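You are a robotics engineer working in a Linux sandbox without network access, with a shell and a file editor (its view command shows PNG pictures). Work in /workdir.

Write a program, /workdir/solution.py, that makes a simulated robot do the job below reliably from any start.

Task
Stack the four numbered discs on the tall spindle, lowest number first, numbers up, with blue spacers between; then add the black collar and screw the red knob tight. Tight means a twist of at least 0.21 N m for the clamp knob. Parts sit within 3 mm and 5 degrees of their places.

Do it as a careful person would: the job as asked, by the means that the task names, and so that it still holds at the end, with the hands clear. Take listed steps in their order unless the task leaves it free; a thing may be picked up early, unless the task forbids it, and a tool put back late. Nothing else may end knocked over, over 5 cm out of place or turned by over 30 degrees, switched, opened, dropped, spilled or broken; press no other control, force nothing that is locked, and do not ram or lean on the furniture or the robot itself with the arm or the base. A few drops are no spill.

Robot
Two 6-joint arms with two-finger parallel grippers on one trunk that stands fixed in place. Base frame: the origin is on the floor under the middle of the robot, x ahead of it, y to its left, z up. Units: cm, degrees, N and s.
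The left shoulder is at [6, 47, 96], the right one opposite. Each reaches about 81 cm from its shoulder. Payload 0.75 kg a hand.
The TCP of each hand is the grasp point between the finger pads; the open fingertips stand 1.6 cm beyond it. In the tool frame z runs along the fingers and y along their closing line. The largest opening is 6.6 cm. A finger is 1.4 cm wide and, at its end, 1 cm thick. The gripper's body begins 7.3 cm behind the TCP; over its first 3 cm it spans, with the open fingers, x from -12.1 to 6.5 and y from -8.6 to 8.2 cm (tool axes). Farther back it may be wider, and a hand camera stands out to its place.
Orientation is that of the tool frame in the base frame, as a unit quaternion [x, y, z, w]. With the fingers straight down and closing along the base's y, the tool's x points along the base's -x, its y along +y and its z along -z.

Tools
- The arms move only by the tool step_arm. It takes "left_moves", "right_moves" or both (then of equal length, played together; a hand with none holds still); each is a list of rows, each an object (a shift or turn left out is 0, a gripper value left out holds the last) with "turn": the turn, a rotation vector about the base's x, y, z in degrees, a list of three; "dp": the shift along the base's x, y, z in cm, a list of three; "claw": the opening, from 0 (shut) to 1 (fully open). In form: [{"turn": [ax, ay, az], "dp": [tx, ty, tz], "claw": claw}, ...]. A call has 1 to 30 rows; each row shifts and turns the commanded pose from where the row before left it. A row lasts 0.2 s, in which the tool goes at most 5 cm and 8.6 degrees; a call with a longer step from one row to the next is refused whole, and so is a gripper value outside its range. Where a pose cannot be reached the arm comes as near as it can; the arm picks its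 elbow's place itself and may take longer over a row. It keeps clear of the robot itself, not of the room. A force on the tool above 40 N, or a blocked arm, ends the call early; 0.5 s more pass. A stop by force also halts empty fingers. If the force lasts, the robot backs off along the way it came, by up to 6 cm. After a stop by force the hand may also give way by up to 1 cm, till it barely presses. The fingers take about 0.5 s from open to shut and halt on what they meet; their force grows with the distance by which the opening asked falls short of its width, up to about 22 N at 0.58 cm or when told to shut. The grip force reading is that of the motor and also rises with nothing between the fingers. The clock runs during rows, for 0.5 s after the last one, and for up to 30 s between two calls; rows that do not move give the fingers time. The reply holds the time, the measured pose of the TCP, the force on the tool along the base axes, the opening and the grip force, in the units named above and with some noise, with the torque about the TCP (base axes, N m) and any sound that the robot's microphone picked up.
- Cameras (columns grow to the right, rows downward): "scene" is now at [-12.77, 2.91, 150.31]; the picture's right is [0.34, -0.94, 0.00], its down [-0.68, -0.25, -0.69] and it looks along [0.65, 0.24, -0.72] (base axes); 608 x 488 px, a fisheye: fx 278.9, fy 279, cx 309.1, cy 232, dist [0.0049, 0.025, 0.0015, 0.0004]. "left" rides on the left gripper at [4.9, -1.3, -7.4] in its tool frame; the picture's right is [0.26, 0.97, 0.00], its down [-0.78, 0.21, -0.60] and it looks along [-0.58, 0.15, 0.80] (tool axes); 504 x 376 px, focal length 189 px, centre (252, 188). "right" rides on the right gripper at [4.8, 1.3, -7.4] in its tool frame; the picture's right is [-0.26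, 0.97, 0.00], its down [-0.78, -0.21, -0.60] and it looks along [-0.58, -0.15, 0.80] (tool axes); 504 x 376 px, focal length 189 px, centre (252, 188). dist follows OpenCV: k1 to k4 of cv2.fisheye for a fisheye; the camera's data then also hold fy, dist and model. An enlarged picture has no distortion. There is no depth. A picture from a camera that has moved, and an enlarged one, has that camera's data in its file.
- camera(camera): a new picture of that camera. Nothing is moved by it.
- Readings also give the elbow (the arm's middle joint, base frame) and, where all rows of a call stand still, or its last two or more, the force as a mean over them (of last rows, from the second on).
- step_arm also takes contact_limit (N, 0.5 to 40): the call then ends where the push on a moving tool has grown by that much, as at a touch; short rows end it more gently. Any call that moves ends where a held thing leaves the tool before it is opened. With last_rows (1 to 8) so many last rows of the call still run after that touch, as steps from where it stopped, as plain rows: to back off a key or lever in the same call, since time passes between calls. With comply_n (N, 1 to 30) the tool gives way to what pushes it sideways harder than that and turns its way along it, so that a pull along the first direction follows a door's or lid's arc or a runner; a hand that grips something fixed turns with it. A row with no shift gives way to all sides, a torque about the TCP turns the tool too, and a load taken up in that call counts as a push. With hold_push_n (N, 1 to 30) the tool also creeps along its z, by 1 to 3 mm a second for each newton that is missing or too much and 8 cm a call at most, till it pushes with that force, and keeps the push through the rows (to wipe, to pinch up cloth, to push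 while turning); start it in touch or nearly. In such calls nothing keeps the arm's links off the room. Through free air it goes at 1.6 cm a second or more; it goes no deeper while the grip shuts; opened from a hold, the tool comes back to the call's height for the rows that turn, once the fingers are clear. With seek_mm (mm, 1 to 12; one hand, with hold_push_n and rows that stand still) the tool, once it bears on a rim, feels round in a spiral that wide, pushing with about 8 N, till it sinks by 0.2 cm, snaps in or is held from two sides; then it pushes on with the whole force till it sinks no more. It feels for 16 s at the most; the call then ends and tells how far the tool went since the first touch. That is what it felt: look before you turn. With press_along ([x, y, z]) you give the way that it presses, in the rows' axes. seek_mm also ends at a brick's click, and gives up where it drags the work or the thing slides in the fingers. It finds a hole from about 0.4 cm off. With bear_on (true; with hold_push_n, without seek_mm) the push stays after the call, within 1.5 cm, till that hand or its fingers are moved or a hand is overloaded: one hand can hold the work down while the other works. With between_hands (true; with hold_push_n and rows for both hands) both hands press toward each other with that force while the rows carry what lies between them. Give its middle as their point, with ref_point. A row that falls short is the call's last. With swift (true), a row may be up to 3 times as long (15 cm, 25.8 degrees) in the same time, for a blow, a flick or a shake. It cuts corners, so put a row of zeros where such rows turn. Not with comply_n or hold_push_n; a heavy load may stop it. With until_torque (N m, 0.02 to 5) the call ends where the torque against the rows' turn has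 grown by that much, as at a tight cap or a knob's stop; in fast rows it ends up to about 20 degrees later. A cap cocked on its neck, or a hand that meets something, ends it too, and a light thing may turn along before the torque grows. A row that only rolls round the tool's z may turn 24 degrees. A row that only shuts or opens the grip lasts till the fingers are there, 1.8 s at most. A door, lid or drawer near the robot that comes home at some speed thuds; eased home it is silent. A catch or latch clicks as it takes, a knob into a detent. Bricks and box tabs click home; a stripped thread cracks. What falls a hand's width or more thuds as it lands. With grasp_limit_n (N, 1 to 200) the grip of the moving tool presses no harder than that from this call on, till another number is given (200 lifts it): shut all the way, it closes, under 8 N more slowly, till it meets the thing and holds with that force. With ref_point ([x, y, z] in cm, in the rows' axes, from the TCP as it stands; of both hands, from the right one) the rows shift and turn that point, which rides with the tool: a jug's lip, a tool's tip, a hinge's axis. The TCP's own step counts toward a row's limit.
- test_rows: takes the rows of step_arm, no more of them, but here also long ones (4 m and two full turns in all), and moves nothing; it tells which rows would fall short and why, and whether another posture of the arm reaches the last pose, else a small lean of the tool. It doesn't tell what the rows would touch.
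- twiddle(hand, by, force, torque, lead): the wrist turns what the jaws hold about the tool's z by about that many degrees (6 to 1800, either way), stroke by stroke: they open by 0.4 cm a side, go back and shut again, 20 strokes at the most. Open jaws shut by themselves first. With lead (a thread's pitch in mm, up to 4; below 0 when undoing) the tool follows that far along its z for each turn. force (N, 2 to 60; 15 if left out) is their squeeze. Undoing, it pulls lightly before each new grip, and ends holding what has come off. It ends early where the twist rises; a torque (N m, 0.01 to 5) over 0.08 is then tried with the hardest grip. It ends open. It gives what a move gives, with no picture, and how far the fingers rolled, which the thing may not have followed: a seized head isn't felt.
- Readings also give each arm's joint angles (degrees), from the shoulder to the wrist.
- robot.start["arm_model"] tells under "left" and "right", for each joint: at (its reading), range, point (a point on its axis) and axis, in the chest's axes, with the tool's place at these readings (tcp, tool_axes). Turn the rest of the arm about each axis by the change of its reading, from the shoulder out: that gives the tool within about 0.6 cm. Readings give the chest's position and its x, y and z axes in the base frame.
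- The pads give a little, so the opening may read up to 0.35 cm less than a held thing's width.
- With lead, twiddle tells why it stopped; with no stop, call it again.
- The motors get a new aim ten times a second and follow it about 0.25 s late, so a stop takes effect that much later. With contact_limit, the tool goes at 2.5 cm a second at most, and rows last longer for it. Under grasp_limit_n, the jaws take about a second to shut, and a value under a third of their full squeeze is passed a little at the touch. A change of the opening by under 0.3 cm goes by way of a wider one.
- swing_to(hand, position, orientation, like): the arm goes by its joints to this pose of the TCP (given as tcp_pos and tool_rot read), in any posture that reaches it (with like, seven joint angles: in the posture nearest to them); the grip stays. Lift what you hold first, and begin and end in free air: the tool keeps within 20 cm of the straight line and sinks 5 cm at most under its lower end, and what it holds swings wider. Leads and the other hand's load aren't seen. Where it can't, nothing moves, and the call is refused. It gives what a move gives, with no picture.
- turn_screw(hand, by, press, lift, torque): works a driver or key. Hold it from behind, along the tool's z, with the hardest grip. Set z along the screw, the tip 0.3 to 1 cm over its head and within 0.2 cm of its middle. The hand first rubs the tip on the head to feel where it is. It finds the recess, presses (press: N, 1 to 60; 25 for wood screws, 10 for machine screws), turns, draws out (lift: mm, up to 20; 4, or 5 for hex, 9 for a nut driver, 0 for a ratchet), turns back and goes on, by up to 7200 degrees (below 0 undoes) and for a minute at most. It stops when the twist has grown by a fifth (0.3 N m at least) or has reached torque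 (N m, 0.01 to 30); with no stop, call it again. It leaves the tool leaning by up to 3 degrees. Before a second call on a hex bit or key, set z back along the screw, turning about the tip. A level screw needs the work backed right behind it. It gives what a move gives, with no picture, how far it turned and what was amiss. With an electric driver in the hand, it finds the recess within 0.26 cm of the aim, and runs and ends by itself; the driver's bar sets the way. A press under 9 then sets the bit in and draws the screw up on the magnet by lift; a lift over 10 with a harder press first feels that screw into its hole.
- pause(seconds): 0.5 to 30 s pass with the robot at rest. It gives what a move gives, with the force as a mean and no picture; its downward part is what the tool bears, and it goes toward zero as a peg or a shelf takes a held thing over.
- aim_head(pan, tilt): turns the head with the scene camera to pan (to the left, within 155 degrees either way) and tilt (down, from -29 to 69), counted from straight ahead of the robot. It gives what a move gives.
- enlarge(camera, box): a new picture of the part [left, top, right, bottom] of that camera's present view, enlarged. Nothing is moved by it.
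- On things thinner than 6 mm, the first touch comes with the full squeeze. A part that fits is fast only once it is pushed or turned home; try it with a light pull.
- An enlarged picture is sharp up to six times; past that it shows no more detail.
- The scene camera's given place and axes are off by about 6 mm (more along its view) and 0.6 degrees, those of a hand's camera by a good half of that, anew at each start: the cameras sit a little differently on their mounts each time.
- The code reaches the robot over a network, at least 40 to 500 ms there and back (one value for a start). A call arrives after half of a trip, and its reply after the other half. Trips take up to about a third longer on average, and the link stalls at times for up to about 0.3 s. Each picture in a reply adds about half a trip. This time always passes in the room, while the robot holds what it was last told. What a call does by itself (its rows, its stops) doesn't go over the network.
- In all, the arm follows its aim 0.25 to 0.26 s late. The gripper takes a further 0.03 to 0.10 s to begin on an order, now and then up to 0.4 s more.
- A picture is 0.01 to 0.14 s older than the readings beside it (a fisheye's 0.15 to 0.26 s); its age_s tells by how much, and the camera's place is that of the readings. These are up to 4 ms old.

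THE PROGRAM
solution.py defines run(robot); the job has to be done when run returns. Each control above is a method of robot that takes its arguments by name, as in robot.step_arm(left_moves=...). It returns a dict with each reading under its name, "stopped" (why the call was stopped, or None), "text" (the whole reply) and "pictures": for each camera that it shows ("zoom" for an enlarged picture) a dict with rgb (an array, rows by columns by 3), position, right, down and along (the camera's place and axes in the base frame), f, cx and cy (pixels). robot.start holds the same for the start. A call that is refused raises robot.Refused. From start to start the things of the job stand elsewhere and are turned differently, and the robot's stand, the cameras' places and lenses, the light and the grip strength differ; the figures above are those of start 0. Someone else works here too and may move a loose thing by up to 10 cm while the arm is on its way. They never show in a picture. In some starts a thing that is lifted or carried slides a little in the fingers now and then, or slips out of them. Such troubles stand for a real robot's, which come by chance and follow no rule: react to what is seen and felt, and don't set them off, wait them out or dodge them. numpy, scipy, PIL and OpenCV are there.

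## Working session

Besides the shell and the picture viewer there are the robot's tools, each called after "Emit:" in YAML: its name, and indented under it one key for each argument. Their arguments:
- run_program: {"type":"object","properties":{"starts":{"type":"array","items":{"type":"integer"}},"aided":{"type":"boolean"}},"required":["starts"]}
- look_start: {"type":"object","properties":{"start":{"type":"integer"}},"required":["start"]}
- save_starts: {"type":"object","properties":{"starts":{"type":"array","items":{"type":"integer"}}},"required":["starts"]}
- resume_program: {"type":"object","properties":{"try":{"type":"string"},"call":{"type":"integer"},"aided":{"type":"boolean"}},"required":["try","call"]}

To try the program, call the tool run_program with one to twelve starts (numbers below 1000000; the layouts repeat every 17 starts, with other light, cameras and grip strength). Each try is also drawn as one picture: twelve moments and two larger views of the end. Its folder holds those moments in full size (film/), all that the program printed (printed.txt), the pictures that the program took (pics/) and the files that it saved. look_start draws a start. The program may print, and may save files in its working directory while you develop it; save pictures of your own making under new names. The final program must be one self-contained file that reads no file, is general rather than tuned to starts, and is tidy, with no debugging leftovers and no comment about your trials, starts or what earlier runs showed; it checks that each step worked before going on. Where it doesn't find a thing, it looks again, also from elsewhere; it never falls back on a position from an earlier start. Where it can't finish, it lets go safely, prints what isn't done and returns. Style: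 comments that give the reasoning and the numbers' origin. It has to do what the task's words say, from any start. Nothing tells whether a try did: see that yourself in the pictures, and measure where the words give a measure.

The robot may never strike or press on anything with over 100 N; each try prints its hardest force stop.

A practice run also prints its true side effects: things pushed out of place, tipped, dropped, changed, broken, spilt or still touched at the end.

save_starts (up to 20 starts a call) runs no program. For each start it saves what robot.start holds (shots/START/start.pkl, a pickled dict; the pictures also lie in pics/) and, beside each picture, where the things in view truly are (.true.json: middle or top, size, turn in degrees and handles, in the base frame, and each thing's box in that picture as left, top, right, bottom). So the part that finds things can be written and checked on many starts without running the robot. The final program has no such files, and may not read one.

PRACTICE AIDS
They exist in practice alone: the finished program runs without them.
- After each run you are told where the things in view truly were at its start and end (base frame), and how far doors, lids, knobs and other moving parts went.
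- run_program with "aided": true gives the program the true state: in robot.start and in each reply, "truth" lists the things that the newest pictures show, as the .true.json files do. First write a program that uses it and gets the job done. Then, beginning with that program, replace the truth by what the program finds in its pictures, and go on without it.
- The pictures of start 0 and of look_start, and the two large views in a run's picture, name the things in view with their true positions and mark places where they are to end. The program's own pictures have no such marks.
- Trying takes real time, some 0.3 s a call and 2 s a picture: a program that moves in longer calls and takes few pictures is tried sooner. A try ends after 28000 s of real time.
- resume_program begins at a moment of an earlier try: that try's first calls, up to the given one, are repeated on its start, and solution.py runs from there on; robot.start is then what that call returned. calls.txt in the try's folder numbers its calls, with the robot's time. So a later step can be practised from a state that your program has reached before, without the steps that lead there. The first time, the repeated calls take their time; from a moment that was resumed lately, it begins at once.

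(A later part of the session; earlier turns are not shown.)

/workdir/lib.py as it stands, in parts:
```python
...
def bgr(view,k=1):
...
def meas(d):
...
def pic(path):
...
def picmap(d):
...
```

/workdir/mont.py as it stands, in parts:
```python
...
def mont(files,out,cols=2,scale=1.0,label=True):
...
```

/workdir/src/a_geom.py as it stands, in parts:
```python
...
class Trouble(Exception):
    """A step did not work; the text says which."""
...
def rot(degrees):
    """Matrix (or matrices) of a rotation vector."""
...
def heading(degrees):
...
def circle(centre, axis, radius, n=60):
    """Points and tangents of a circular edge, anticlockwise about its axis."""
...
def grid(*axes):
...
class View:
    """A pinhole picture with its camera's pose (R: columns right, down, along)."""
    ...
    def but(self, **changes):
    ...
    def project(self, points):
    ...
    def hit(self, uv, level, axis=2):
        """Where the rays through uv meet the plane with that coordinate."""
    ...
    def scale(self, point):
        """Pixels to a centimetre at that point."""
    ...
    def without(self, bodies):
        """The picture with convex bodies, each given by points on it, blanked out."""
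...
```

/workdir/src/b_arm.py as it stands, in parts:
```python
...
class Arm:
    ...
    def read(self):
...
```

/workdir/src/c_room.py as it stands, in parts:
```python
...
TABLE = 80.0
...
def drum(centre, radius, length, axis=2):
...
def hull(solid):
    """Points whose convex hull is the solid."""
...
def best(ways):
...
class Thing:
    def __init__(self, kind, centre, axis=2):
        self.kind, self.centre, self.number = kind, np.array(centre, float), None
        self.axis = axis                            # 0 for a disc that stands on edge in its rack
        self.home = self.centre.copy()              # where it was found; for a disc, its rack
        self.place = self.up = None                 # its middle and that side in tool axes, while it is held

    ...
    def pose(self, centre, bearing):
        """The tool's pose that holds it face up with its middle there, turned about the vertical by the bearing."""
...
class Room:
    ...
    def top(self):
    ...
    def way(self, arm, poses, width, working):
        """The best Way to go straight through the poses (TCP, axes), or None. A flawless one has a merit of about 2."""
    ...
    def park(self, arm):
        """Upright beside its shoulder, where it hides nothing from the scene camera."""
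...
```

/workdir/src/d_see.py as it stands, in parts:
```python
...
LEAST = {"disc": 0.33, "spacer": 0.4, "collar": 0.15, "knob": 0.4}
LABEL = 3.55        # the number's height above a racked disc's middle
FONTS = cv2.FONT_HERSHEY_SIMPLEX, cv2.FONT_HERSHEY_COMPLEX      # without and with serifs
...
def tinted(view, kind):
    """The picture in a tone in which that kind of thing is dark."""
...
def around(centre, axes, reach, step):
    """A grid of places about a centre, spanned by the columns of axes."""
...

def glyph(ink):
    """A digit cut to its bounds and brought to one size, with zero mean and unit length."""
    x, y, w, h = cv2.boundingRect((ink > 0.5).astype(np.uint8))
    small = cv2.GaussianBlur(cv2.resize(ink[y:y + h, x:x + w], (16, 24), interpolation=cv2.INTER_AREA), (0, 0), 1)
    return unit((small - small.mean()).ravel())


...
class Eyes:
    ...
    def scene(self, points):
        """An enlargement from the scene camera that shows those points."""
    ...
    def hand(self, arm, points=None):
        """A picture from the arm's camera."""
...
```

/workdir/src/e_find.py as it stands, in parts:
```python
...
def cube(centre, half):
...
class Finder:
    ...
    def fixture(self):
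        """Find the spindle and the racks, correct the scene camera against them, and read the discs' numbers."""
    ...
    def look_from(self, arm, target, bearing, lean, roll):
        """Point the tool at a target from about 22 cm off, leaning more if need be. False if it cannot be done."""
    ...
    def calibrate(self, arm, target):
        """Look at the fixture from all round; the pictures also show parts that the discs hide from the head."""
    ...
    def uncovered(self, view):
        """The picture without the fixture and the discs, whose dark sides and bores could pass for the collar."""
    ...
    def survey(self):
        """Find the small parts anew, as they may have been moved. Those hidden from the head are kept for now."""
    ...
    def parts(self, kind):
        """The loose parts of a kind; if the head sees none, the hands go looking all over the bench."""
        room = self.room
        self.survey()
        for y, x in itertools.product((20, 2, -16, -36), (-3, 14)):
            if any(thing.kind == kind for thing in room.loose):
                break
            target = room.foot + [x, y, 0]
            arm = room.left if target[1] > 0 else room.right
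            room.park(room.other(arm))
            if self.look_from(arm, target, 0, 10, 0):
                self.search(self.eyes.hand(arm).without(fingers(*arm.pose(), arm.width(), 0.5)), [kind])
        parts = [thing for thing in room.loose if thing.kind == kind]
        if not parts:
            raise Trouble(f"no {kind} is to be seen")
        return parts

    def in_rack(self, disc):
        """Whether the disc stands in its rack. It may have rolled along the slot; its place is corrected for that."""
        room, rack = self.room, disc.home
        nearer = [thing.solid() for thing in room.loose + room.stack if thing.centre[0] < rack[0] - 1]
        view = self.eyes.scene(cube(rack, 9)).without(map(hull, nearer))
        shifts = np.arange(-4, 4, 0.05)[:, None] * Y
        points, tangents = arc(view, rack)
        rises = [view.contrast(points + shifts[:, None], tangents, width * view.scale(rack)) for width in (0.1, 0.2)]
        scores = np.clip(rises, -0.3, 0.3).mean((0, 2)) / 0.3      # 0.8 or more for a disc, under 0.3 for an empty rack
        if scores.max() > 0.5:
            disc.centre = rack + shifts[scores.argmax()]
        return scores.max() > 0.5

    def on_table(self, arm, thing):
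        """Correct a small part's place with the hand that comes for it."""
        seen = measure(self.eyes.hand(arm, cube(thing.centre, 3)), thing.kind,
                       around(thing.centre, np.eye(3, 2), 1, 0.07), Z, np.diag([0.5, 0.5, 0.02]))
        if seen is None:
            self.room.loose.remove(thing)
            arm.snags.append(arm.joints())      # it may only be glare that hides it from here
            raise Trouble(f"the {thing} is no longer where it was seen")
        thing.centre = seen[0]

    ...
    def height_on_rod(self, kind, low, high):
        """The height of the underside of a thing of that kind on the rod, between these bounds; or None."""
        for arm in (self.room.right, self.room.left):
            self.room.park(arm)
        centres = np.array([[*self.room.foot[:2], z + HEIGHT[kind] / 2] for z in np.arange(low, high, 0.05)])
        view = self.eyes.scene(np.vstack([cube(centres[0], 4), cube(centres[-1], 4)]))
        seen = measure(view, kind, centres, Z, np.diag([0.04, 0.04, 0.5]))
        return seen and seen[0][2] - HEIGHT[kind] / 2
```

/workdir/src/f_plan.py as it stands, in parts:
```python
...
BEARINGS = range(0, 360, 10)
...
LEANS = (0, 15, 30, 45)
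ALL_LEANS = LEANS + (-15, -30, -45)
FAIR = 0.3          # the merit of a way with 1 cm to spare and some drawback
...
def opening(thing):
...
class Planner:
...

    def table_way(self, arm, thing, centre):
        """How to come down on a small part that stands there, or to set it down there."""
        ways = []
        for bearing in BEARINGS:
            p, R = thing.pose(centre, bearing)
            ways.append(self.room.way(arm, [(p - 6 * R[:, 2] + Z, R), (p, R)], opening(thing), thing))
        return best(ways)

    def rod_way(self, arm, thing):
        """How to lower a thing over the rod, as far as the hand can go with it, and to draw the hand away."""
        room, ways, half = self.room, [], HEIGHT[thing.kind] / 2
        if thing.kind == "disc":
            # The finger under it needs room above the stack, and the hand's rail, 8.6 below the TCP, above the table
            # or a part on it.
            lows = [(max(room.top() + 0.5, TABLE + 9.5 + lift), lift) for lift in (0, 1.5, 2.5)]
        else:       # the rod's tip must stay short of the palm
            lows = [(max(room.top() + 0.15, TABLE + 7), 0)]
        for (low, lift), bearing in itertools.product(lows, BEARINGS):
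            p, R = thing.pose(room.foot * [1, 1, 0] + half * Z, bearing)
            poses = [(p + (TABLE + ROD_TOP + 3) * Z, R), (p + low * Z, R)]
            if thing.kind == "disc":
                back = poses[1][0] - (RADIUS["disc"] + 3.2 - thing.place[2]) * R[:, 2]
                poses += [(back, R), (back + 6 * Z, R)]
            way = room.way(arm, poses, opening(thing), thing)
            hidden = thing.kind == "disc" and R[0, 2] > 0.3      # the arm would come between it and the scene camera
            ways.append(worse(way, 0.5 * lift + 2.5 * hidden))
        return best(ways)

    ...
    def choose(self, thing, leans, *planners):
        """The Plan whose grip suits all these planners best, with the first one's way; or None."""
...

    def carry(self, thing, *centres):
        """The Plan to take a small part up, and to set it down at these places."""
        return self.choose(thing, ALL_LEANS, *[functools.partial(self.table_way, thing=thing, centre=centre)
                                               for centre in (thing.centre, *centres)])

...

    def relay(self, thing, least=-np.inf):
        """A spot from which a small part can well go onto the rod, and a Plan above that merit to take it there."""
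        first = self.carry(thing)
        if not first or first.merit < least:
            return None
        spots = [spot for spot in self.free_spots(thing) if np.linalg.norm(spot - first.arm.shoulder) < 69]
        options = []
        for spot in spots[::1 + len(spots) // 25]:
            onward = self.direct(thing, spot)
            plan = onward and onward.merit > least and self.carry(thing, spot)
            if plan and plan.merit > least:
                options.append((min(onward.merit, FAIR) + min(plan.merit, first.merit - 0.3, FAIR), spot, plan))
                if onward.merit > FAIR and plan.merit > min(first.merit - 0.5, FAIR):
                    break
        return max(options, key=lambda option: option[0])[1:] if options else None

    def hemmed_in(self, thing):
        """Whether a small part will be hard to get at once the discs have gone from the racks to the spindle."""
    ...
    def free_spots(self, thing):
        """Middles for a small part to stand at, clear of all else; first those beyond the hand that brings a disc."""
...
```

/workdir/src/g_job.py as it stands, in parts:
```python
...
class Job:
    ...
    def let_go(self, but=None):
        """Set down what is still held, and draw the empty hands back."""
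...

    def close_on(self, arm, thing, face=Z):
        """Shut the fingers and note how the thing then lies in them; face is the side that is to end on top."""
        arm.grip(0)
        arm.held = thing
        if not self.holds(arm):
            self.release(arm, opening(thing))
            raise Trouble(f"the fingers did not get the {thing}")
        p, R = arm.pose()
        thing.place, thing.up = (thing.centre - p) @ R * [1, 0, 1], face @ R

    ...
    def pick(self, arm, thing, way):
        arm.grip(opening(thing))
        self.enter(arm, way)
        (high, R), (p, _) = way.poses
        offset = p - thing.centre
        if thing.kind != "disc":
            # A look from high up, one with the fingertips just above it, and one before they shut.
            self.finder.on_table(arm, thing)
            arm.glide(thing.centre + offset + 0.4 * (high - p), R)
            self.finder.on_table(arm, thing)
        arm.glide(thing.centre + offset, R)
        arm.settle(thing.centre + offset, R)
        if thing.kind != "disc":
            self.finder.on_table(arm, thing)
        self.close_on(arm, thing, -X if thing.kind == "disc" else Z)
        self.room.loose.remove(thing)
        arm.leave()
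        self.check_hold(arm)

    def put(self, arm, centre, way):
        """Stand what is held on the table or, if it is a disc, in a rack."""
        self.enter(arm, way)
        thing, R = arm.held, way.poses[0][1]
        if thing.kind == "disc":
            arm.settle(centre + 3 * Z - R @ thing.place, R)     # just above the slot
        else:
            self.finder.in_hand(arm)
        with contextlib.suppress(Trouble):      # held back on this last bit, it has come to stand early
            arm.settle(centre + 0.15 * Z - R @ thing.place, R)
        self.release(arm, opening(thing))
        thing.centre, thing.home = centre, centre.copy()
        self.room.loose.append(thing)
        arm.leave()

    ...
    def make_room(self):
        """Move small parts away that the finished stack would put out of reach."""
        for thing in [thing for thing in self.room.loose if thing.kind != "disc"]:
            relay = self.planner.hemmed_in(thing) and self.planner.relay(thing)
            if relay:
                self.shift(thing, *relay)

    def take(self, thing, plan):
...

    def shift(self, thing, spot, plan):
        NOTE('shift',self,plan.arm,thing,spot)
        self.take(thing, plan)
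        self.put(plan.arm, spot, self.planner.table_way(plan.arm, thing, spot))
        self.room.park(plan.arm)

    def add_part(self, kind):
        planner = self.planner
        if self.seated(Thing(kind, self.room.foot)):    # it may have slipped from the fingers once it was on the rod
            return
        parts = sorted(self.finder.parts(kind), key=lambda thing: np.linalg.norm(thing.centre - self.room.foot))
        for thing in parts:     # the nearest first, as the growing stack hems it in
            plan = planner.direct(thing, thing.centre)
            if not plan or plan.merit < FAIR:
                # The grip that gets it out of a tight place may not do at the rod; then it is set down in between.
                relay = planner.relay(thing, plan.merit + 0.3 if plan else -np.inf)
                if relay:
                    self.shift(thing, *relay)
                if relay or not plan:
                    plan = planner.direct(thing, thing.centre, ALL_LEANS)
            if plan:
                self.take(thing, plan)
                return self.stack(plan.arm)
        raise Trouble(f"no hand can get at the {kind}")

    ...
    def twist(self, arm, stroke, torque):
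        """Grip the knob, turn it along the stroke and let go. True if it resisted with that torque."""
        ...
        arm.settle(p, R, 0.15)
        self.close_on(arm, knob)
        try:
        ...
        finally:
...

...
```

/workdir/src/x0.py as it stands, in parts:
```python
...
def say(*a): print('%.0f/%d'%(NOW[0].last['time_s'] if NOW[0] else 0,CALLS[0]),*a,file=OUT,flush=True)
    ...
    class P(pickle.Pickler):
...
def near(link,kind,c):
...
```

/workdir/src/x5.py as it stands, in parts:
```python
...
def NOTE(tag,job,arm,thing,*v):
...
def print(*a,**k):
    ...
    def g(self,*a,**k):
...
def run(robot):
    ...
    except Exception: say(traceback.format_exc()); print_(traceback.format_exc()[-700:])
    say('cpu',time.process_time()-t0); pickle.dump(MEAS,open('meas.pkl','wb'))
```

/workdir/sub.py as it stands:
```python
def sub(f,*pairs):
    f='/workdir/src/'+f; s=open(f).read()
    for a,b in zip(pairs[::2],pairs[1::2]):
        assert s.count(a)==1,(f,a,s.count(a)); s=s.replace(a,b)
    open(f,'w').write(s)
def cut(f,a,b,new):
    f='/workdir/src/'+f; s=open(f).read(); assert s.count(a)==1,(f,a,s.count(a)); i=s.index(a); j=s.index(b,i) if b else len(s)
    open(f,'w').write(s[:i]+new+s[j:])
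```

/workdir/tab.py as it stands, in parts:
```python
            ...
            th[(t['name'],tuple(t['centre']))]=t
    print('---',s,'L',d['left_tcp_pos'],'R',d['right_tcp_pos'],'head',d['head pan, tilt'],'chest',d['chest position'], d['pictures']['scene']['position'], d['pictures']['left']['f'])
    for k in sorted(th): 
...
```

View /workdir/pics/m.png

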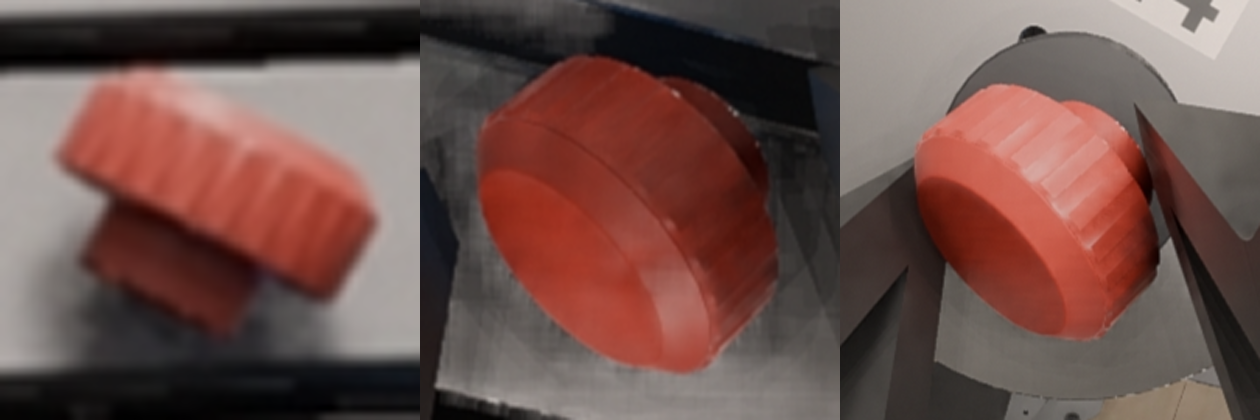

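```bash
cd /workdir && cat > e.py <<'EOF'
from sub import *
sub('d_see.py',
'''LABEL = 3.55 ''','''# The knob's hub and head as rings (height from its middle, radius). From these follows how it can come to rest, as
# (axis, height of its middle): upright, tipped onto the edges of hub and head, or on its side.
KNOB = [(-1.05, 0.9), (-0.27, 0.9)], [(-0.27, 1.6), (0.62, 1.6), (1.05, 1.25)]
RESTS = [(Z, 1.05)] + [(rot(tilt * heading(bearing)) @ Z, height)
                       for tilt, height in ((48, 1.37), (90, 1.6)) for bearing in range(0, 360, 6)]
LABEL = 3.55 ''',
'''def glyph(ink):''','''def knob_fits(view, rests):
    """For each rest, the share by which its silhouette differs from the red in the picture; and the middles."""
    tone = tinted(view, "knob").tone
    red = tone < np.nanmedian(tone) - 0.25      # about half-way from the grey bench to the palest of the knob
    misfits, centres = [], []
    for face, height in rests:
        level = TABLE + height
        centre = seen = view.hit(middle_of(red), level)
        for _ in range(2):
            parts = [np.vstack([circle(centre + z * face, face, r, 24)[0] for z, r in rings]) for rings in KNOB]
            model = np.isnan(view.without(parts).tone) & np.isfinite(tone)
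            centre = centre + seen - view.hit(middle_of(model), level)
        misfits.append((red ^ model).sum() / max((red | model).sum(), 1) if red.any() else 1)
        centres.append(centre)
    return np.array(misfits), centres


def middle_of(mask):
    moments = cv2.moments(mask.astype(np.uint8))
    return np.array([moments["m10"], moments["m01"]]) / max(moments["m00"], 1)


def glyph(ink):''')
EOF
python3 e.py; cat > p12.py <<'EOF'
exec(open('lib.py').read())
def show(tag,v):
    t0=time.time(); m,c=knob_fits(v,RESTS); k=m.argmin(); f=RESTS[k][0]
    print(tag,'up %.3f'%m[0],'best %.3f'%m[k],'tilt %.0f az %.0f'%(np.degrees(np.arccos(f[2])),np.degrees(np.arctan2(f[1],f[0]))),'best48 %.3f best90 %.3f'%(m[1:61].min(),m[61:].min()),c[k],'%.1fs'%(time.time()-t0)); return m
pm=picmap('runs/032_start132')
def zoom(v,c,half=4):
    uv=v.project(c); h=int(v.scale(c)*half); k=448/(2*h)
    return View(dict(rgb=cv2.resize(cv2.getRectSubPix(v.rgb,(2*h,2*h),tuple(uv)),(448,448),interpolation=cv2.INTER_CUBIC),position=v.C,right=v.R[:,0],down=v.R[:,1],along=v.R[:,2],f=v.f*k,cx=(v.centre[0]-uv[0])*k+224,cy=(v.centre[1]-uv[1])*k+224))
show(377,zoom(View(pic(pm[377])),np.array([52.6,-35.6,81]))); show(388,zoom(View(pic(pm[388])),np.array([46.6,-35.6,81])))
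for c in(382,393,395,397): show(c,View(pic(pm[c])))
for d in sorted(glob.glob('runs/031_*')+glob.glob('runs/029_*')):
    M=[m for m in meas(d) if m['kind']=='knob' and m['r']]
    T=[m for m in M if m['r'][0][2]<82]; S=[m for m in M if m['r'][0][2]>95 and m['view'].C[2]>130]
    out=[knob_fits(m['view'],RESTS[:1])[0][0] for m in T[:1]]+[knob_fits(m['view'],[(Z,m['r'][0][2]-80)])[0][0] for m in S[:1]]
    print(d[5:],np.round(out,3).tolist(),end='; ')
EOF
python3 p12.py
```

```text
377 up 0.113 best 0.113 tilt 0 az 0 best48 0.155 best90 0.127 [ 53.36 -35.96  81.05] 0.4s
388 up 0.335 best 0.107 tilt 48 az -42 best48 0.107 best90 0.330 [ 47.34 -33.43  81.37] 0.5s
382 up 0.025 best 0.025 tilt 0 az 0 best48 0.061 best90 0.268 [ 52.06 -35.88  81.05] 0.4s
393 up 0.105 best 0.037 tilt 48 az -42 best48 0.037 best90 0.214 [ 45.95 -33.24  81.37] 0.4s
395 up 0.136 best 0.045 tilt 48 az -42 best48 0.045 best90 0.139 [ 46.05 -33.46  81.37] 0.5s
397 up 0.164 best 0.065 tilt 48 az -42 best48 0.065 best90 0.098 [ 46.2  -33.57  81.37] 0.4s
029_start103 [0.026, 0.1]; 029_start105 [0.085, 0.514]; 029_start110 [0.018, 0.15]; 029_start111 [0.079, 0.522]; 029_start112 [0.031, 0.619]; 029_start113 [0.021, 0.526]; 029_start114 [0.045, 0.043]; 029_start118 [0.024, 0.263]; 029_start120 [0.022, 0.511]; 029_start121 [0.029, 0.522]; 029_start71 [0.522, 0.534]; 029_start89 [0.024, 0.101]; 031_start110 [0.021, 0.486]; 031_start112 [0.028, 0.567]; 031_start115 [0.021, 0.111]; 031_start119 [0.026, 0.045]; 031_start122 [0.312, 0.057]; 031_start123 [0.019, 0.059]; 031_start124 [0.028, 0.074]; 031_start125 [0.022, 0.538]; 031_start126 [0.302, 0.536]; 031_start127 [0.016, 0.551]; 031_start128 [0.033, 0.488]; 031_start129 [0.036, 0.496]; 
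```

```bash
cd /workdir && cat > e.py <<'EOF'
from sub import *
cut('d_see.py','def knob_fits(view, rests):','def middle_of','''def knob_fits(view, near, rests):
    """For each rest, the share by which its silhouette differs from the red near there; and the knob's middles."""
    def covered(*bodies):
        return np.isnan(view.without(bodies).tone) & np.isfinite(view.tone)

    tone, window = tinted(view, "knob").tone, covered(hull(drum(near, 2.6, 2.6)))
    grey, reddest = np.percentile(tone[window], [80, 10])
    red = window & (tone < (grey + reddest) / 2)
    misfits, centres = [], []
    for face, height in rests:
        centre = seen = view.hit(middle_of(red), TABLE + height)
        for _ in range(2):
            model = covered(*[np.vstack([circle(centre + z * face, face, r, 24)[0] for z, r in part]) for part in KNOB])
            centre = centre + seen - view.hit(middle_of(model), TABLE + height)
        misfits.append((red ^ model).sum() / (red | model).sum())
        centres.append(centre)
    return np.array(misfits), centres


''')
EOF
python3 e.py; cat > p12.py <<'EOF'
exec(open('lib.py').read())
def show(tag,v,z=81.2):
    t0=time.time(); m,c=knob_fits(v,v.hit(middle_of(tinted(v,'knob').tone<-.45),z),RESTS); k=m.argmin(); f=RESTS[k][0]
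    print(tag,'up %.3f'%m[0],'best %.3f'%m[k],'tilt %.0f az %.0f'%(np.degrees(np.arccos(f[2])),np.degrees(np.arctan2(f[1],f[0]))),'best48 %.3f best90 %.3f'%(m[1:61].min(),m[61:].min()),c[k],'%.1fs'%(time.time()-t0)); return m
pm=picmap('runs/032_start132')
def zoom(v,c,half=4):
    uv=v.project(c); h=int(v.scale(c)*half); k=448/(2*h)
    return View(dict(rgb=cv2.resize(cv2.getRectSubPix(v.rgb,(2*h,2*h),tuple(uv)),(448,448),interpolation=cv2.INTER_CUBIC),position=v.C,right=v.R[:,0],down=v.R[:,1],along=v.R[:,2],f=v.f*k,cx=(v.centre[0]-uv[0])*k+224,cy=(v.centre[1]-uv[1])*k+224))
show(377,zoom(View(pic(pm[377])),np.array([52.6,-35.6,81]))); show(388,zoom(View(pic(pm[388])),np.array([46.6,-35.6,81])))
for c in(382,393,395,397): show(c,View(pic(pm[c])))
for d in sorted(glob.glob('runs/031_*')+glob.glob('runs/029_*')):
    M=[m for m in meas(d) if m['kind']=='knob' and m['r']]
    T=[m for m in M if m['r'][0][2]<82]; S=[m for m in M if m['r'][0][2]>95 and m['view'].C[2]>130]
    out=[knob_fits(m['view'],m['r'][0],RESTS[:1])[0][0] for m in T[:1]]
    for m in S[:1]:
        dz=m['r'][0][2]-81.05; v=m['view']; v=v.but(C=v.C-dz*Z); f=knob_fits(v,m['r'][0]-dz*Z,RESTS[:61])[0]; out+=[f[0],f[1:].min()]
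    print(d[5:],np.round(out,3).tolist(),end='; ')
EOF
python3 p12.py
```

```text
377 up 0.494 best 0.398 tilt 48 az -30 best48 0.398 best90 0.498 [ 52.61 -35.54  81.37] 0.5s
388 up 0.369 best 0.150 tilt 48 az -42 best48 0.150 best90 0.360 [ 47.29 -33.43  81.37] 0.5s
382 up 0.034 best 0.034 tilt 0 az 0 best48 0.061 best90 0.265 [ 52.06 -35.89  81.05] 0.5s
393 up 0.126 best 0.057 tilt 48 az -42 best48 0.057 best90 0.216 [ 45.95 -33.25  81.37] 0.4s
395 up 0.170 best 0.086 tilt 48 az -42 best48 0.086 best90 0.157 [ 46.03 -33.47  81.37] 0.5s
397 up 0.182 best 0.088 tilt 48 az -42 best48 0.088 best90 0.099 [ 46.2  -33.58  81.37] 0.5s
029_start103 [0.029, 0.508, 0.399]; 029_start105 [0.023, 0.52, 0.419]; 029_start110 [0.021, 0.416, 0.366]; 029_start111 [0.026, 0.525, 0.405]; 029_start112 [0.026, 0.529, 0.426]; 029_start113 [0.021, 0.519, 0.409]; 029_start114 [0.035, 0.505, 0.403]; 029_start118 [0.031, 0.489, 0.432]; 029_start120 [0.021, 0.525, 0.411]; 029_start121 [0.028, 0.524, 0.407]; 029_start71 [0.058, 0.516, 0.408]; 029_start89 [0.022, 0.509, 0.406]; 031_start110 [0.023, 0.524, 0.424]; 031_start112 [0.026, 0.528, 0.428]; 031_start115 [0.02, 0.509, 0.413]; 031_start119 [0.019, 0.075, 0.124]; 031_start122 [0.379, 0.498, 0.405]; 031_start123 [0.02, 0.104, 0.154]; 031_start124 [0.025, 0.49, 0.396]; 031_start125 [0.027, 0.251, 0.275]; 031_start126 [0.019, 0.53, 0.42]; 031_start127 [0.02, 0.549, 0.434]; 031_start128 [0.025, 0.515, 0.404]; 031_start129 [0.03, 0.523, 0.418]; 
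```

```bash
cd /workdir && cat > v7.py <<'EOF'
exec(open('lib.py').read())
A=[];B=[]
for d in ['029_start103','029_start112','031_start119','031_start127','031_start122','029_start71']:
    M=[m for m in meas('runs/'+d) if m['kind']=='knob' and m['r']]
    m=[m for m in M if m['r'][0][2]<82][0] if d[-3:] in('122','t71') else [m for m in M if m['r'][0][2]>95 and m['view'].C[2]>130][0]
    v=m['view']; c=m['r'][0]; h=int(v.scale(c)*3); t=tinted(v,'knob').tone
    cr=lambda im:cv2.resize(cv2.getRectSubPix(im,(2*h,2*h),tuple(v.project(c))),(200,200),interpolation=cv2.INTER_AREA)
    A.append(cr(bgr(v))); T=cr(t); B.append(cv2.applyColorMap(np.clip((T+.9)*255,0,255).astype(np.uint8),cv2.COLORMAP_JET))
    print(d,np.nanmedian(T).round(2),T[70:130:10,100].round(2))
mont(A+B,'pics/m.png',6)
EOF
python3 v7.py
```

```text
029_start103 -0.02 [-0.29 -0.29 -0.29 -0.29 -0.66 -0.68]
029_start112 -0.03 [-0.26 -0.26 -0.26 -0.26 -0.51 -0.55]
031_start119 -0.03 [-0.44 -0.44 -0.45 -0.45 -0.77 -0.81]
031_start127 -0.06 [-0.24 -0.24 -0.24 -0.25 -0.48 -0.55]
031_start122 -0.04 [-0.26 -0.27 -0.29 -0.3  -0.31 -0.32]
029_start71 0.03 [-0.18 -0.18 -0.2  -0.2  -0.21 -0.22]
```

View /workdir/pics/m.png

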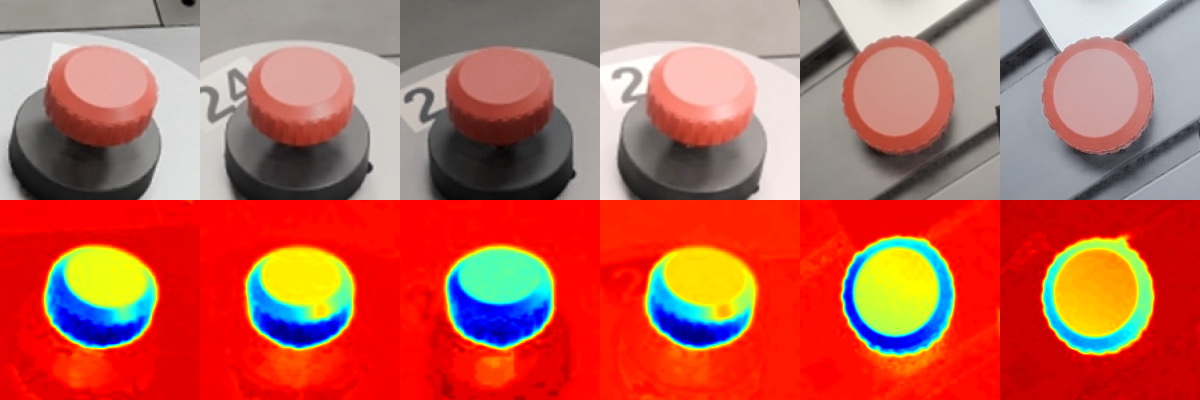

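```bash
cd /workdir && cat > e.py <<'EOF'
from sub import *
sub('d_see.py','''    grey, reddest = np.percentile(tone[window], [80, 10])
    red = window & (tone < (grey + reddest) / 2)
''','''    red = window & (tone < np.nanmedian(tone) - 0.16)       # between its face in glare and its image in the bench
''')
EOF
python3 e.py; python3 p12.py
```

```text
377 up 0.094 best 0.092 tilt 90 az 156 best48 0.096 best90 0.092 [ 53.23 -35.88  81.6 ] 0.5s
388 up 0.285 best 0.098 tilt 48 az -42 best48 0.098 best90 0.268 [ 47.41 -33.44  81.37] 0.5s
382 up 0.024 best 0.024 tilt 0 az 0 best48 0.066 best90 0.279 [ 52.08 -35.89  81.05] 0.5s
393 up 0.100 best 0.028 tilt 48 az -42 best48 0.028 best90 0.222 [ 45.95 -33.24  81.37] 0.5s
395 up 0.150 best 0.097 tilt 48 az -42 best48 0.097 best90 0.170 [ 46.1  -33.53  81.37] 0.5s
397 up 0.152 best 0.049 tilt 48 az -42 best48 0.049 best90 0.095 [ 46.2  -33.57  81.37] 0.5s
029_start103 [0.029, 0.021, 0.068]; 029_start105 [0.028, 0.039, 0.09]; 029_start110 [0.042, 0.032, 0.063]; 029_start111 [0.137, 0.03, 0.077]; 029_start112 [0.048, 0.028, 0.072]; 029_start113 [0.043, 0.027, 0.069]; 029_start114 [0.067, 0.026, 0.069]; 029_start118 [0.04, 0.027, 0.07]; 029_start120 [0.047, 0.029, 0.075]; 029_start121 [0.039, 0.026, 0.07]; 029_start71 [0.027, 0.046, 0.107]; 029_start89 [0.05, 0.032, 0.079]; 031_start110 [0.046, 0.028, 0.075]; 031_start112 [0.044, 0.027, 0.068]; 031_start115 [0.043, 0.031, 0.086]; 031_start119 [0.044, 0.025, 0.066]; 031_start122 [0.034, 0.024, 0.074]; 031_start123 [0.038, 0.023, 0.071]; 031_start124 [0.053, 0.026, 0.076]; 031_start125 [0.033, 0.047, 0.087]; 031_start126 [0.043, 0.031, 0.071]; 031_start127 [0.037, 0.035, 0.091]; 031_start128 [0.061, 0.027, 0.079]; 031_start129 [0.058, 0.03, 0.08]; 
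```

```bash
cd /workdir && cat > e.py <<'EOF'
from sub import *
sub('d_see.py','def knob_fits(view, near, rests):','def knob_fits(view, near):','for face, height in rests:','for face, height in RESTS:',
'''"""For each rest, the share by which its silhouette differs from the red near there; and the knob's middles."""''',
'''"""For each of the RESTS, the share by which its silhouette differs from the red near there; and its middle."""''',
'''        misfits.append((red ^ model).sum() / (red | model).sum())
''','''        misfits.append(1 - (red & model).sum() / max((red | model).sum(), 1))
''')
sub('c_room.py','''        self.home = self.centre.copy() ''','''        self.face = Z if axis else -X               # where the side points that is to end on top
        self.home = self.centre.copy() ''')
sub('e_find.py','''        parts = [thing for thing in room.loose if thing.kind == kind]
        if not parts:
            raise Trouble(f"no {kind} is to be seen")
        return parts
''','''        parts = [thing for thing in room.loose if thing.kind == kind]
        if not parts:
            raise Trouble(f"no {kind} is to be seen")
        return parts

    def attitude(self, thing):
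        """Find out how a small part lies. Only the knob, on its narrow hub, tips over when it is pushed along."""
        if thing.kind != "knob":
            return
        thing.face, near = Z, cube(thing.centre, 4)
        misfits, _ = knob_fits(self.uncovered(self.eyes.scene(near)), thing.centre)
        if misfits[0] < min(misfits.min() + 0.015, 0.1):    # the right rest misses by about 0.03, the next by 0.07
            return
        # A silhouette suits the mirror image of the knob as well; a look from another side tells the two apart.
        for arm in sorted((self.room.right, self.room.left), key=lambda arm: abs(arm.shoulder[1] - thing.centre[1])):
            if self.look_from(arm, thing.centre, 0, 10, 0):
                more, centres = knob_fits(self.uncovered(self.eyes.hand(arm, near)), thing.centre)
                k = (misfits + more).argmin()
                NOTE('attitude',self,arm,thing,RESTS[k][0],centres[k],misfits[[0,k]],more[[0,k]],np.sort(misfits+more)[[0,5,20]])
                if more[k] < 0.3:
                    thing.face, thing.centre = RESTS[k][0], centres[k]
                return self.room.park(arm)
''',
'''                       around(thing.centre, np.eye(3, 2), 1, 0.07), Z, np.diag([0.5, 0.5, 0.02]))''',
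'''                       around(thing.centre, np.eye(3, 2), 1, 0.07), thing.face, np.diag([0.5, 0.5, 0.02]))''')
cut('f_plan.py','    def table_way(','    def rod_way(','''    def table_way(self, arm, thing, centre, face=Z):
        """How to come down on a small part that lies there with its face that way, or to set it down so."""
        ways, tilt = [], Rotation.align_vectors(face, Z)[0].as_matrix()
        for bearing in BEARINGS:
            p, R = thing.pose(np.zeros(3), bearing)
            p, R = centre + tilt @ p, tilt @ R
            if abs(R[2, 1]) < 0.15:     # with the closing line level, both fingertips stay off the table
                ways.append(self.room.way(arm, [(p - 6 * R[:, 2] + Z, R), (p, R)], opening(thing), thing))
        return best(ways)

''')
cut('f_plan.py','    def carry(','    def relay(','''    def carry(self, thing, *spots):
        """The Plan to take a small part up as it lies, and to stand it on these spots."""
        return self.choose(thing, ALL_LEANS, lambda arm: self.table_way(arm, thing, thing.centre, thing.face),
                           *[functools.partial(self.table_way, thing=thing, centre=spot) for spot in spots])

    def direct(self, thing, centre, leans=LEANS):
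        """The Plan to fetch a small part that stands there and put it straight on the rod."""
        return self.choose(thing, leans, lambda arm: self.table_way(arm, thing, centre),
                           lambda arm: self.rod_way(arm, thing))

''')
sub('g_job.py','''    def close_on(self, arm, thing, face=Z):
        """Shut the fingers and note how the thing then lies in them; face is the side that is to end on top."""''',
'''    def close_on(self, arm, thing, face):
        """Shut the fingers and note how the thing, whose face points that way, then lies in them."""''',
'self.close_on(arm, thing, -X if thing.kind == "disc" else Z)','self.close_on(arm, thing, thing.face)',
'self.close_on(arm, knob)','self.close_on(arm, knob, Z)',
'''        thing.centre, thing.home = centre, centre.copy()
        self.room.loose.append(thing)
''','''        thing.centre, thing.home, thing.face = centre, centre.copy(), Z if thing.axis else -X
        self.room.loose.append(thing)
''',
'''            relay = self.planner.hemmed_in(thing) and self.planner.relay(thing)
            if relay:
                self.shift(thing, *relay)
''','''            if self.planner.hemmed_in(thing):
                self.finder.attitude(thing)
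                self.shift(thing)
''',
'''    def shift(self, thing, spot, plan):
        NOTE('shift',self,plan.arm,thing,spot)
        self.take(thing, plan)
        self.put(plan.arm, spot, self.planner.table_way(plan.arm, thing, spot))
        self.room.park(plan.arm)
''','''    def shift(self, thing, least=-np.inf):
        """Stand a small part on a handier spot, if there is a way above that merit to do it; True if so."""
        relay = self.planner.relay(thing, least)
        if relay:
            spot, plan = relay
            NOTE('shift',self,plan.arm,thing,spot)
            self.take(thing, plan)
            self.put(plan.arm, spot, self.planner.table_way(plan.arm, thing, spot))
            self.room.park(plan.arm)
        return bool(relay)
''',
'''            plan = planner.direct(thing, thing.centre)
            if not plan or plan.merit < FAIR:
                # The grip that gets it out of a tight place may not do at the rod; then it is set down in between.
                relay = planner.relay(thing, plan.merit + 0.3 if plan else -np.inf)
                if relay:
                    self.shift(thing, *relay)
                if relay or not plan:
                    plan = planner.direct(thing, thing.centre, ALL_LEANS)
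''','''            self.finder.attitude(thing)
            if thing.face[2] < 0.9:
                self.shift(thing)
                raise Trouble(f"the {thing} had been tipped over")      # the next attempt looks whether it now stands
            plan = planner.direct(thing, thing.centre)
            if not plan or plan.merit < FAIR:
                # The grip that gets it out of a tight place may not do at the rod; then it is set down in between.
                if self.shift(thing, plan.merit + 0.3 if plan else -np.inf) or not plan:
                    plan = planner.direct(thing, thing.centre, ALL_LEANS)
''')
sub('e_find.py','''        thing.face, near = Z, cube(thing.centre, 4)
''','''        for arm in (self.room.right, self.room.left):
            self.room.park(arm)
        thing.face, near = Z, cube(thing.centre, 4)
''')
EOF
python3 e.py; cat > src/x11.py <<'EOF'
def run(robot):
    job=Job(robot); F,P,room=job.finder,job.planner,job.room; g=np.random.default_rng(int(abs(robot.start['left_tcp_pos'][0])*100))
    def tk():
        F.eyes.scene(room.foot+grid([-10,20],[-45,10],[0])); t=near(job.link,'knob',room.foot); return t and (t['centre'],{k:v for k,v in t.items() if 'tilt' in k or 'lean' in k or 'turn' in k})
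    try:
        job.let_go(); F.fixture(); F.survey(); F.calibrate(job.right,[0,0,2]); F.calibrate(job.left,[3,19,2])
        for n in range(7):
            knob=F.parts('knob')[0]; F.attitude(knob)
            if knob.face[2]>.9:
                for _ in range(12):
                    f,h=RESTS[g.integers(1,61) if n%4!=3 else g.integers(61,121)]; spots=[s for s in P.free_spots(knob) if s[1]<room.foot[1]]; spot=spots[g.integers(len(spots))]+(h-1.05)*Z
                    plan=P.choose(knob,ALL_LEANS,lambda a:P.table_way(a,knob,knob.centre),lambda a:P.table_way(a,knob,spot,f))
                    if plan and plan.merit>-.6: break
                else: continue
                job.take(knob,plan); way=P.table_way(plan.arm,knob,spot,f)
                job.put(plan.arm,spot-.1*Z,way); room.park(plan.arm); say('TIPPED',f,spot,tk()); room.loose.remove(knob)
            try:
                knob=F.parts('knob')[0]; F.attitude(knob); say('SEEN',knob.face,knob.centre)
                if knob.face[2]<.9: say('RIGHTED',job.shift(knob),tk())
            except Trouble as t: say('TROUBLE',t); job.let_go()
    except Exception: say(traceback.format_exc())
    pickle.dump(MEAS,open('meas.pkl','wb'))
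EOF
./build.sh src/x0.py src/x5.py src/x11.py; python3 -c "
from scipy.spatial.transform import Rotation; import numpy as np, scipy; print(scipy.__version__, Rotation.align_vectors([0,0,1.],[0,0,1.])[0].as_matrix(), Rotation.align_vectors([0,1,1.],[0,0,1.])[0].as_rotvec())"
```

```text
1858 solution.py
1.16.1 [[1. 0. 0.]
 [0. 1. 0.]
 [0. 0. 1.]] [-0.78539816  0.          0.        ]
```

Emit:
run_program:
  starts: [132,127,131]
  aided: true

```text
start 132: the program ran to its end; ended at 481 s after 349 calls; force stops 0; side effects: none; picture: runs/034_start132/film.png
truly, at the start (base frame, cm): numbered disc middle [56.8, 3.3, 85.8], turned -90.0 degrees; spacer middle [43.5, -19.5, 80.9], turned -90.0 degrees; numbered disc middle [44.8, 16.8, 85.8], turned -90.0 degrees; spacer middle [43.5, -25.7, 80.9], turned -90.0 degrees; numbered disc middle [44.8, 3.3, 85.8], turned -90.0 degrees; spacer middle [45.4, -33.8, 80.9], turned 146.0 degrees; numbered disc middle [56.8, 16.8, 85.8], turned -90.0 degrees; clamp collar middle [53.7, -19.1, 80.6], turned -74.0 degrees; clamp knob middle [52.6, -35.6, 81.0], turned -35.0 degrees
truly, at the end (base frame, cm): numbered disc middle [56.8, 3.3, 85.8], turned -90.0 degrees; spacer middle [43.5, -19.5, 80.9], turned -90.0 degrees; numbered disc middle [44.8, 16.8, 85.8], turned -90.0 degrees; spacer middle [43.5, -25.7, 80.9], turned -90.0 degrees; numbered disc middle [44.8, 3.3, 85.8], turned -90.0 degrees; spacer middle [45.4, -33.8, 80.9], turned 146.0 degrees; numbered disc middle [56.8, 16.8, 85.8], turned -90.0 degrees; clamp collar middle [53.7, -19.1, 80.6], turned -74.0 degrees; clamp knob middle [47.4, -40.5, 81.0], turned 42.0 degrees
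truly, parts that move: green button slides from 0 (shut) to 4 (open) mm: -0 at the start, -0 to -0 on the way, -0 at the end; red button slides from 0 (shut) to 4 (open) mm: -0 at the start, -0 to -0 on the way, -0 at the end; enter key slides from 0 (shut) to 1 (open) mm: -0 at the start, -0 to -0 on the way, -0 at the end

start 127: the program ran to its end; ended at 505 s after 352 calls; force stops 0; side effects: none; picture: runs/034_start127/film.png
truly, at the start (base frame, cm): numbered disc middle [46.8, -1.7, 85.8], turned -90.0 degrees; spacer middle [33.5, -24.5, 80.9], turned -90.0 degrees; numbered disc middle [34.8, 11.8, 85.8], turned -90.0 degrees; spacer middle [33.6, -32.7, 80.9], turned -90.0 degrees; numbered disc middle [34.8, -1.7, 85.8], turned -90.0 degrees; spacer middle [45.6, -47.2, 80.9], turned -132.0 degrees; numbered disc middle [46.8, 11.8, 85.8], turned -90.0 degrees; clamp collar middle [57.6, -7.4, 80.6], turned 163.0 degrees; clamp knob middle [56.5, -17.7, 81.0], turned 176.0 degrees
truly, at the end (base frame, cm): numbered disc middle [46.8, -1.7, 85.8], turned -90.0 degrees; spacer middle [33.5, -24.5, 80.9], turned -90.0 degrees; numbered disc middle [34.8, 11.8, 85.8], turned -90.0 degrees; spacer middle [33.6, -32.7, 80.9], turned -90.0 degrees; numbered disc middle [34.8, -1.7, 85.8], turned -90.0 degrees; spacer middle [45.6, -47.2, 80.9], turned -132.0 degrees; numbered disc middle [46.8, 11.8, 85.8], turned -90.0 degrees; clamp collar middle [57.6, -7.4, 80.6], turned 163.0 degrees; clamp knob middle [37.3, -45.5, 81.0], turned 45.0 degrees
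truly, parts that move: enter key slides from 0 (shut) to 1 (open) mm: -0 at the start, -0 to -0 on the way, -0 at the end; laptop lid turns from 0 (shut) to 130 (open) degrees: 106 at the start, 106 to 106 on the way, 106 at the end; green button slides from 0 (shut) to 4 (open) mm: -0 at the start, -0 to -0 on the way, -0 at the end; red button slides from 0 (shut) to 4 (open) mm: -0 at the start, -0 to -0 on the way, -0 at the end

start 131: the program ran to its end; ended at 530 s after 368 calls; force stops 1, the hardest at 40 N; side effects: none; picture: runs/034_start131/film.png
truly, at the start (base frame, cm): numbered disc middle [41.8, -6.7, 85.8], turned -90.0 degrees; spacer middle [28.5, -29.5, 80.9], turned -90.0 degrees; numbered disc middle [29.8, 6.8, 85.8], turned -90.0 degrees; spacer middle [28.5, -35.7, 80.9], turned -90.0 degrees; numbered disc middle [29.8, -6.7, 85.8], turned -90.0 degrees; spacer middle [26.7, -43.5, 80.9], turned -91.0 degrees; numbered disc middle [41.8, 6.8, 85.8], turned -90.0 degrees; clamp collar middle [44.9, -36.5, 80.6], turned -24.0 degrees; clamp knob middle [36.5, -46.0, 81.0], turned -125.0 degrees
truly, at the end (base frame, cm): numbered disc middle [41.8, -6.7, 85.8], turned -90.0 degrees; spacer middle [28.5, -29.5, 80.9], turned -90.0 degrees; numbered disc middle [29.8, 6.8, 85.8], turned -90.0 degrees; spacer middle [28.5, -35.7, 80.9], turned -90.0 degrees; numbered disc middle [29.8, -6.7, 85.8], turned -90.0 degrees; spacer middle [26.7, -43.5, 80.9], turned -91.0 degrees; numbered disc middle [41.8, 6.8, 85.8], turned -90.0 degrees; clamp collar middle [44.9, -36.5, 80.6], turned -24.0 degrees; clamp knob middle [33.1, -50.2, 81.0], turned 118.0 degrees
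truly, parts that move: enter key slides from 0 (shut) to 1 (open) mm: -0 at the start, -0 to -0 on the way, -0 at the end
```

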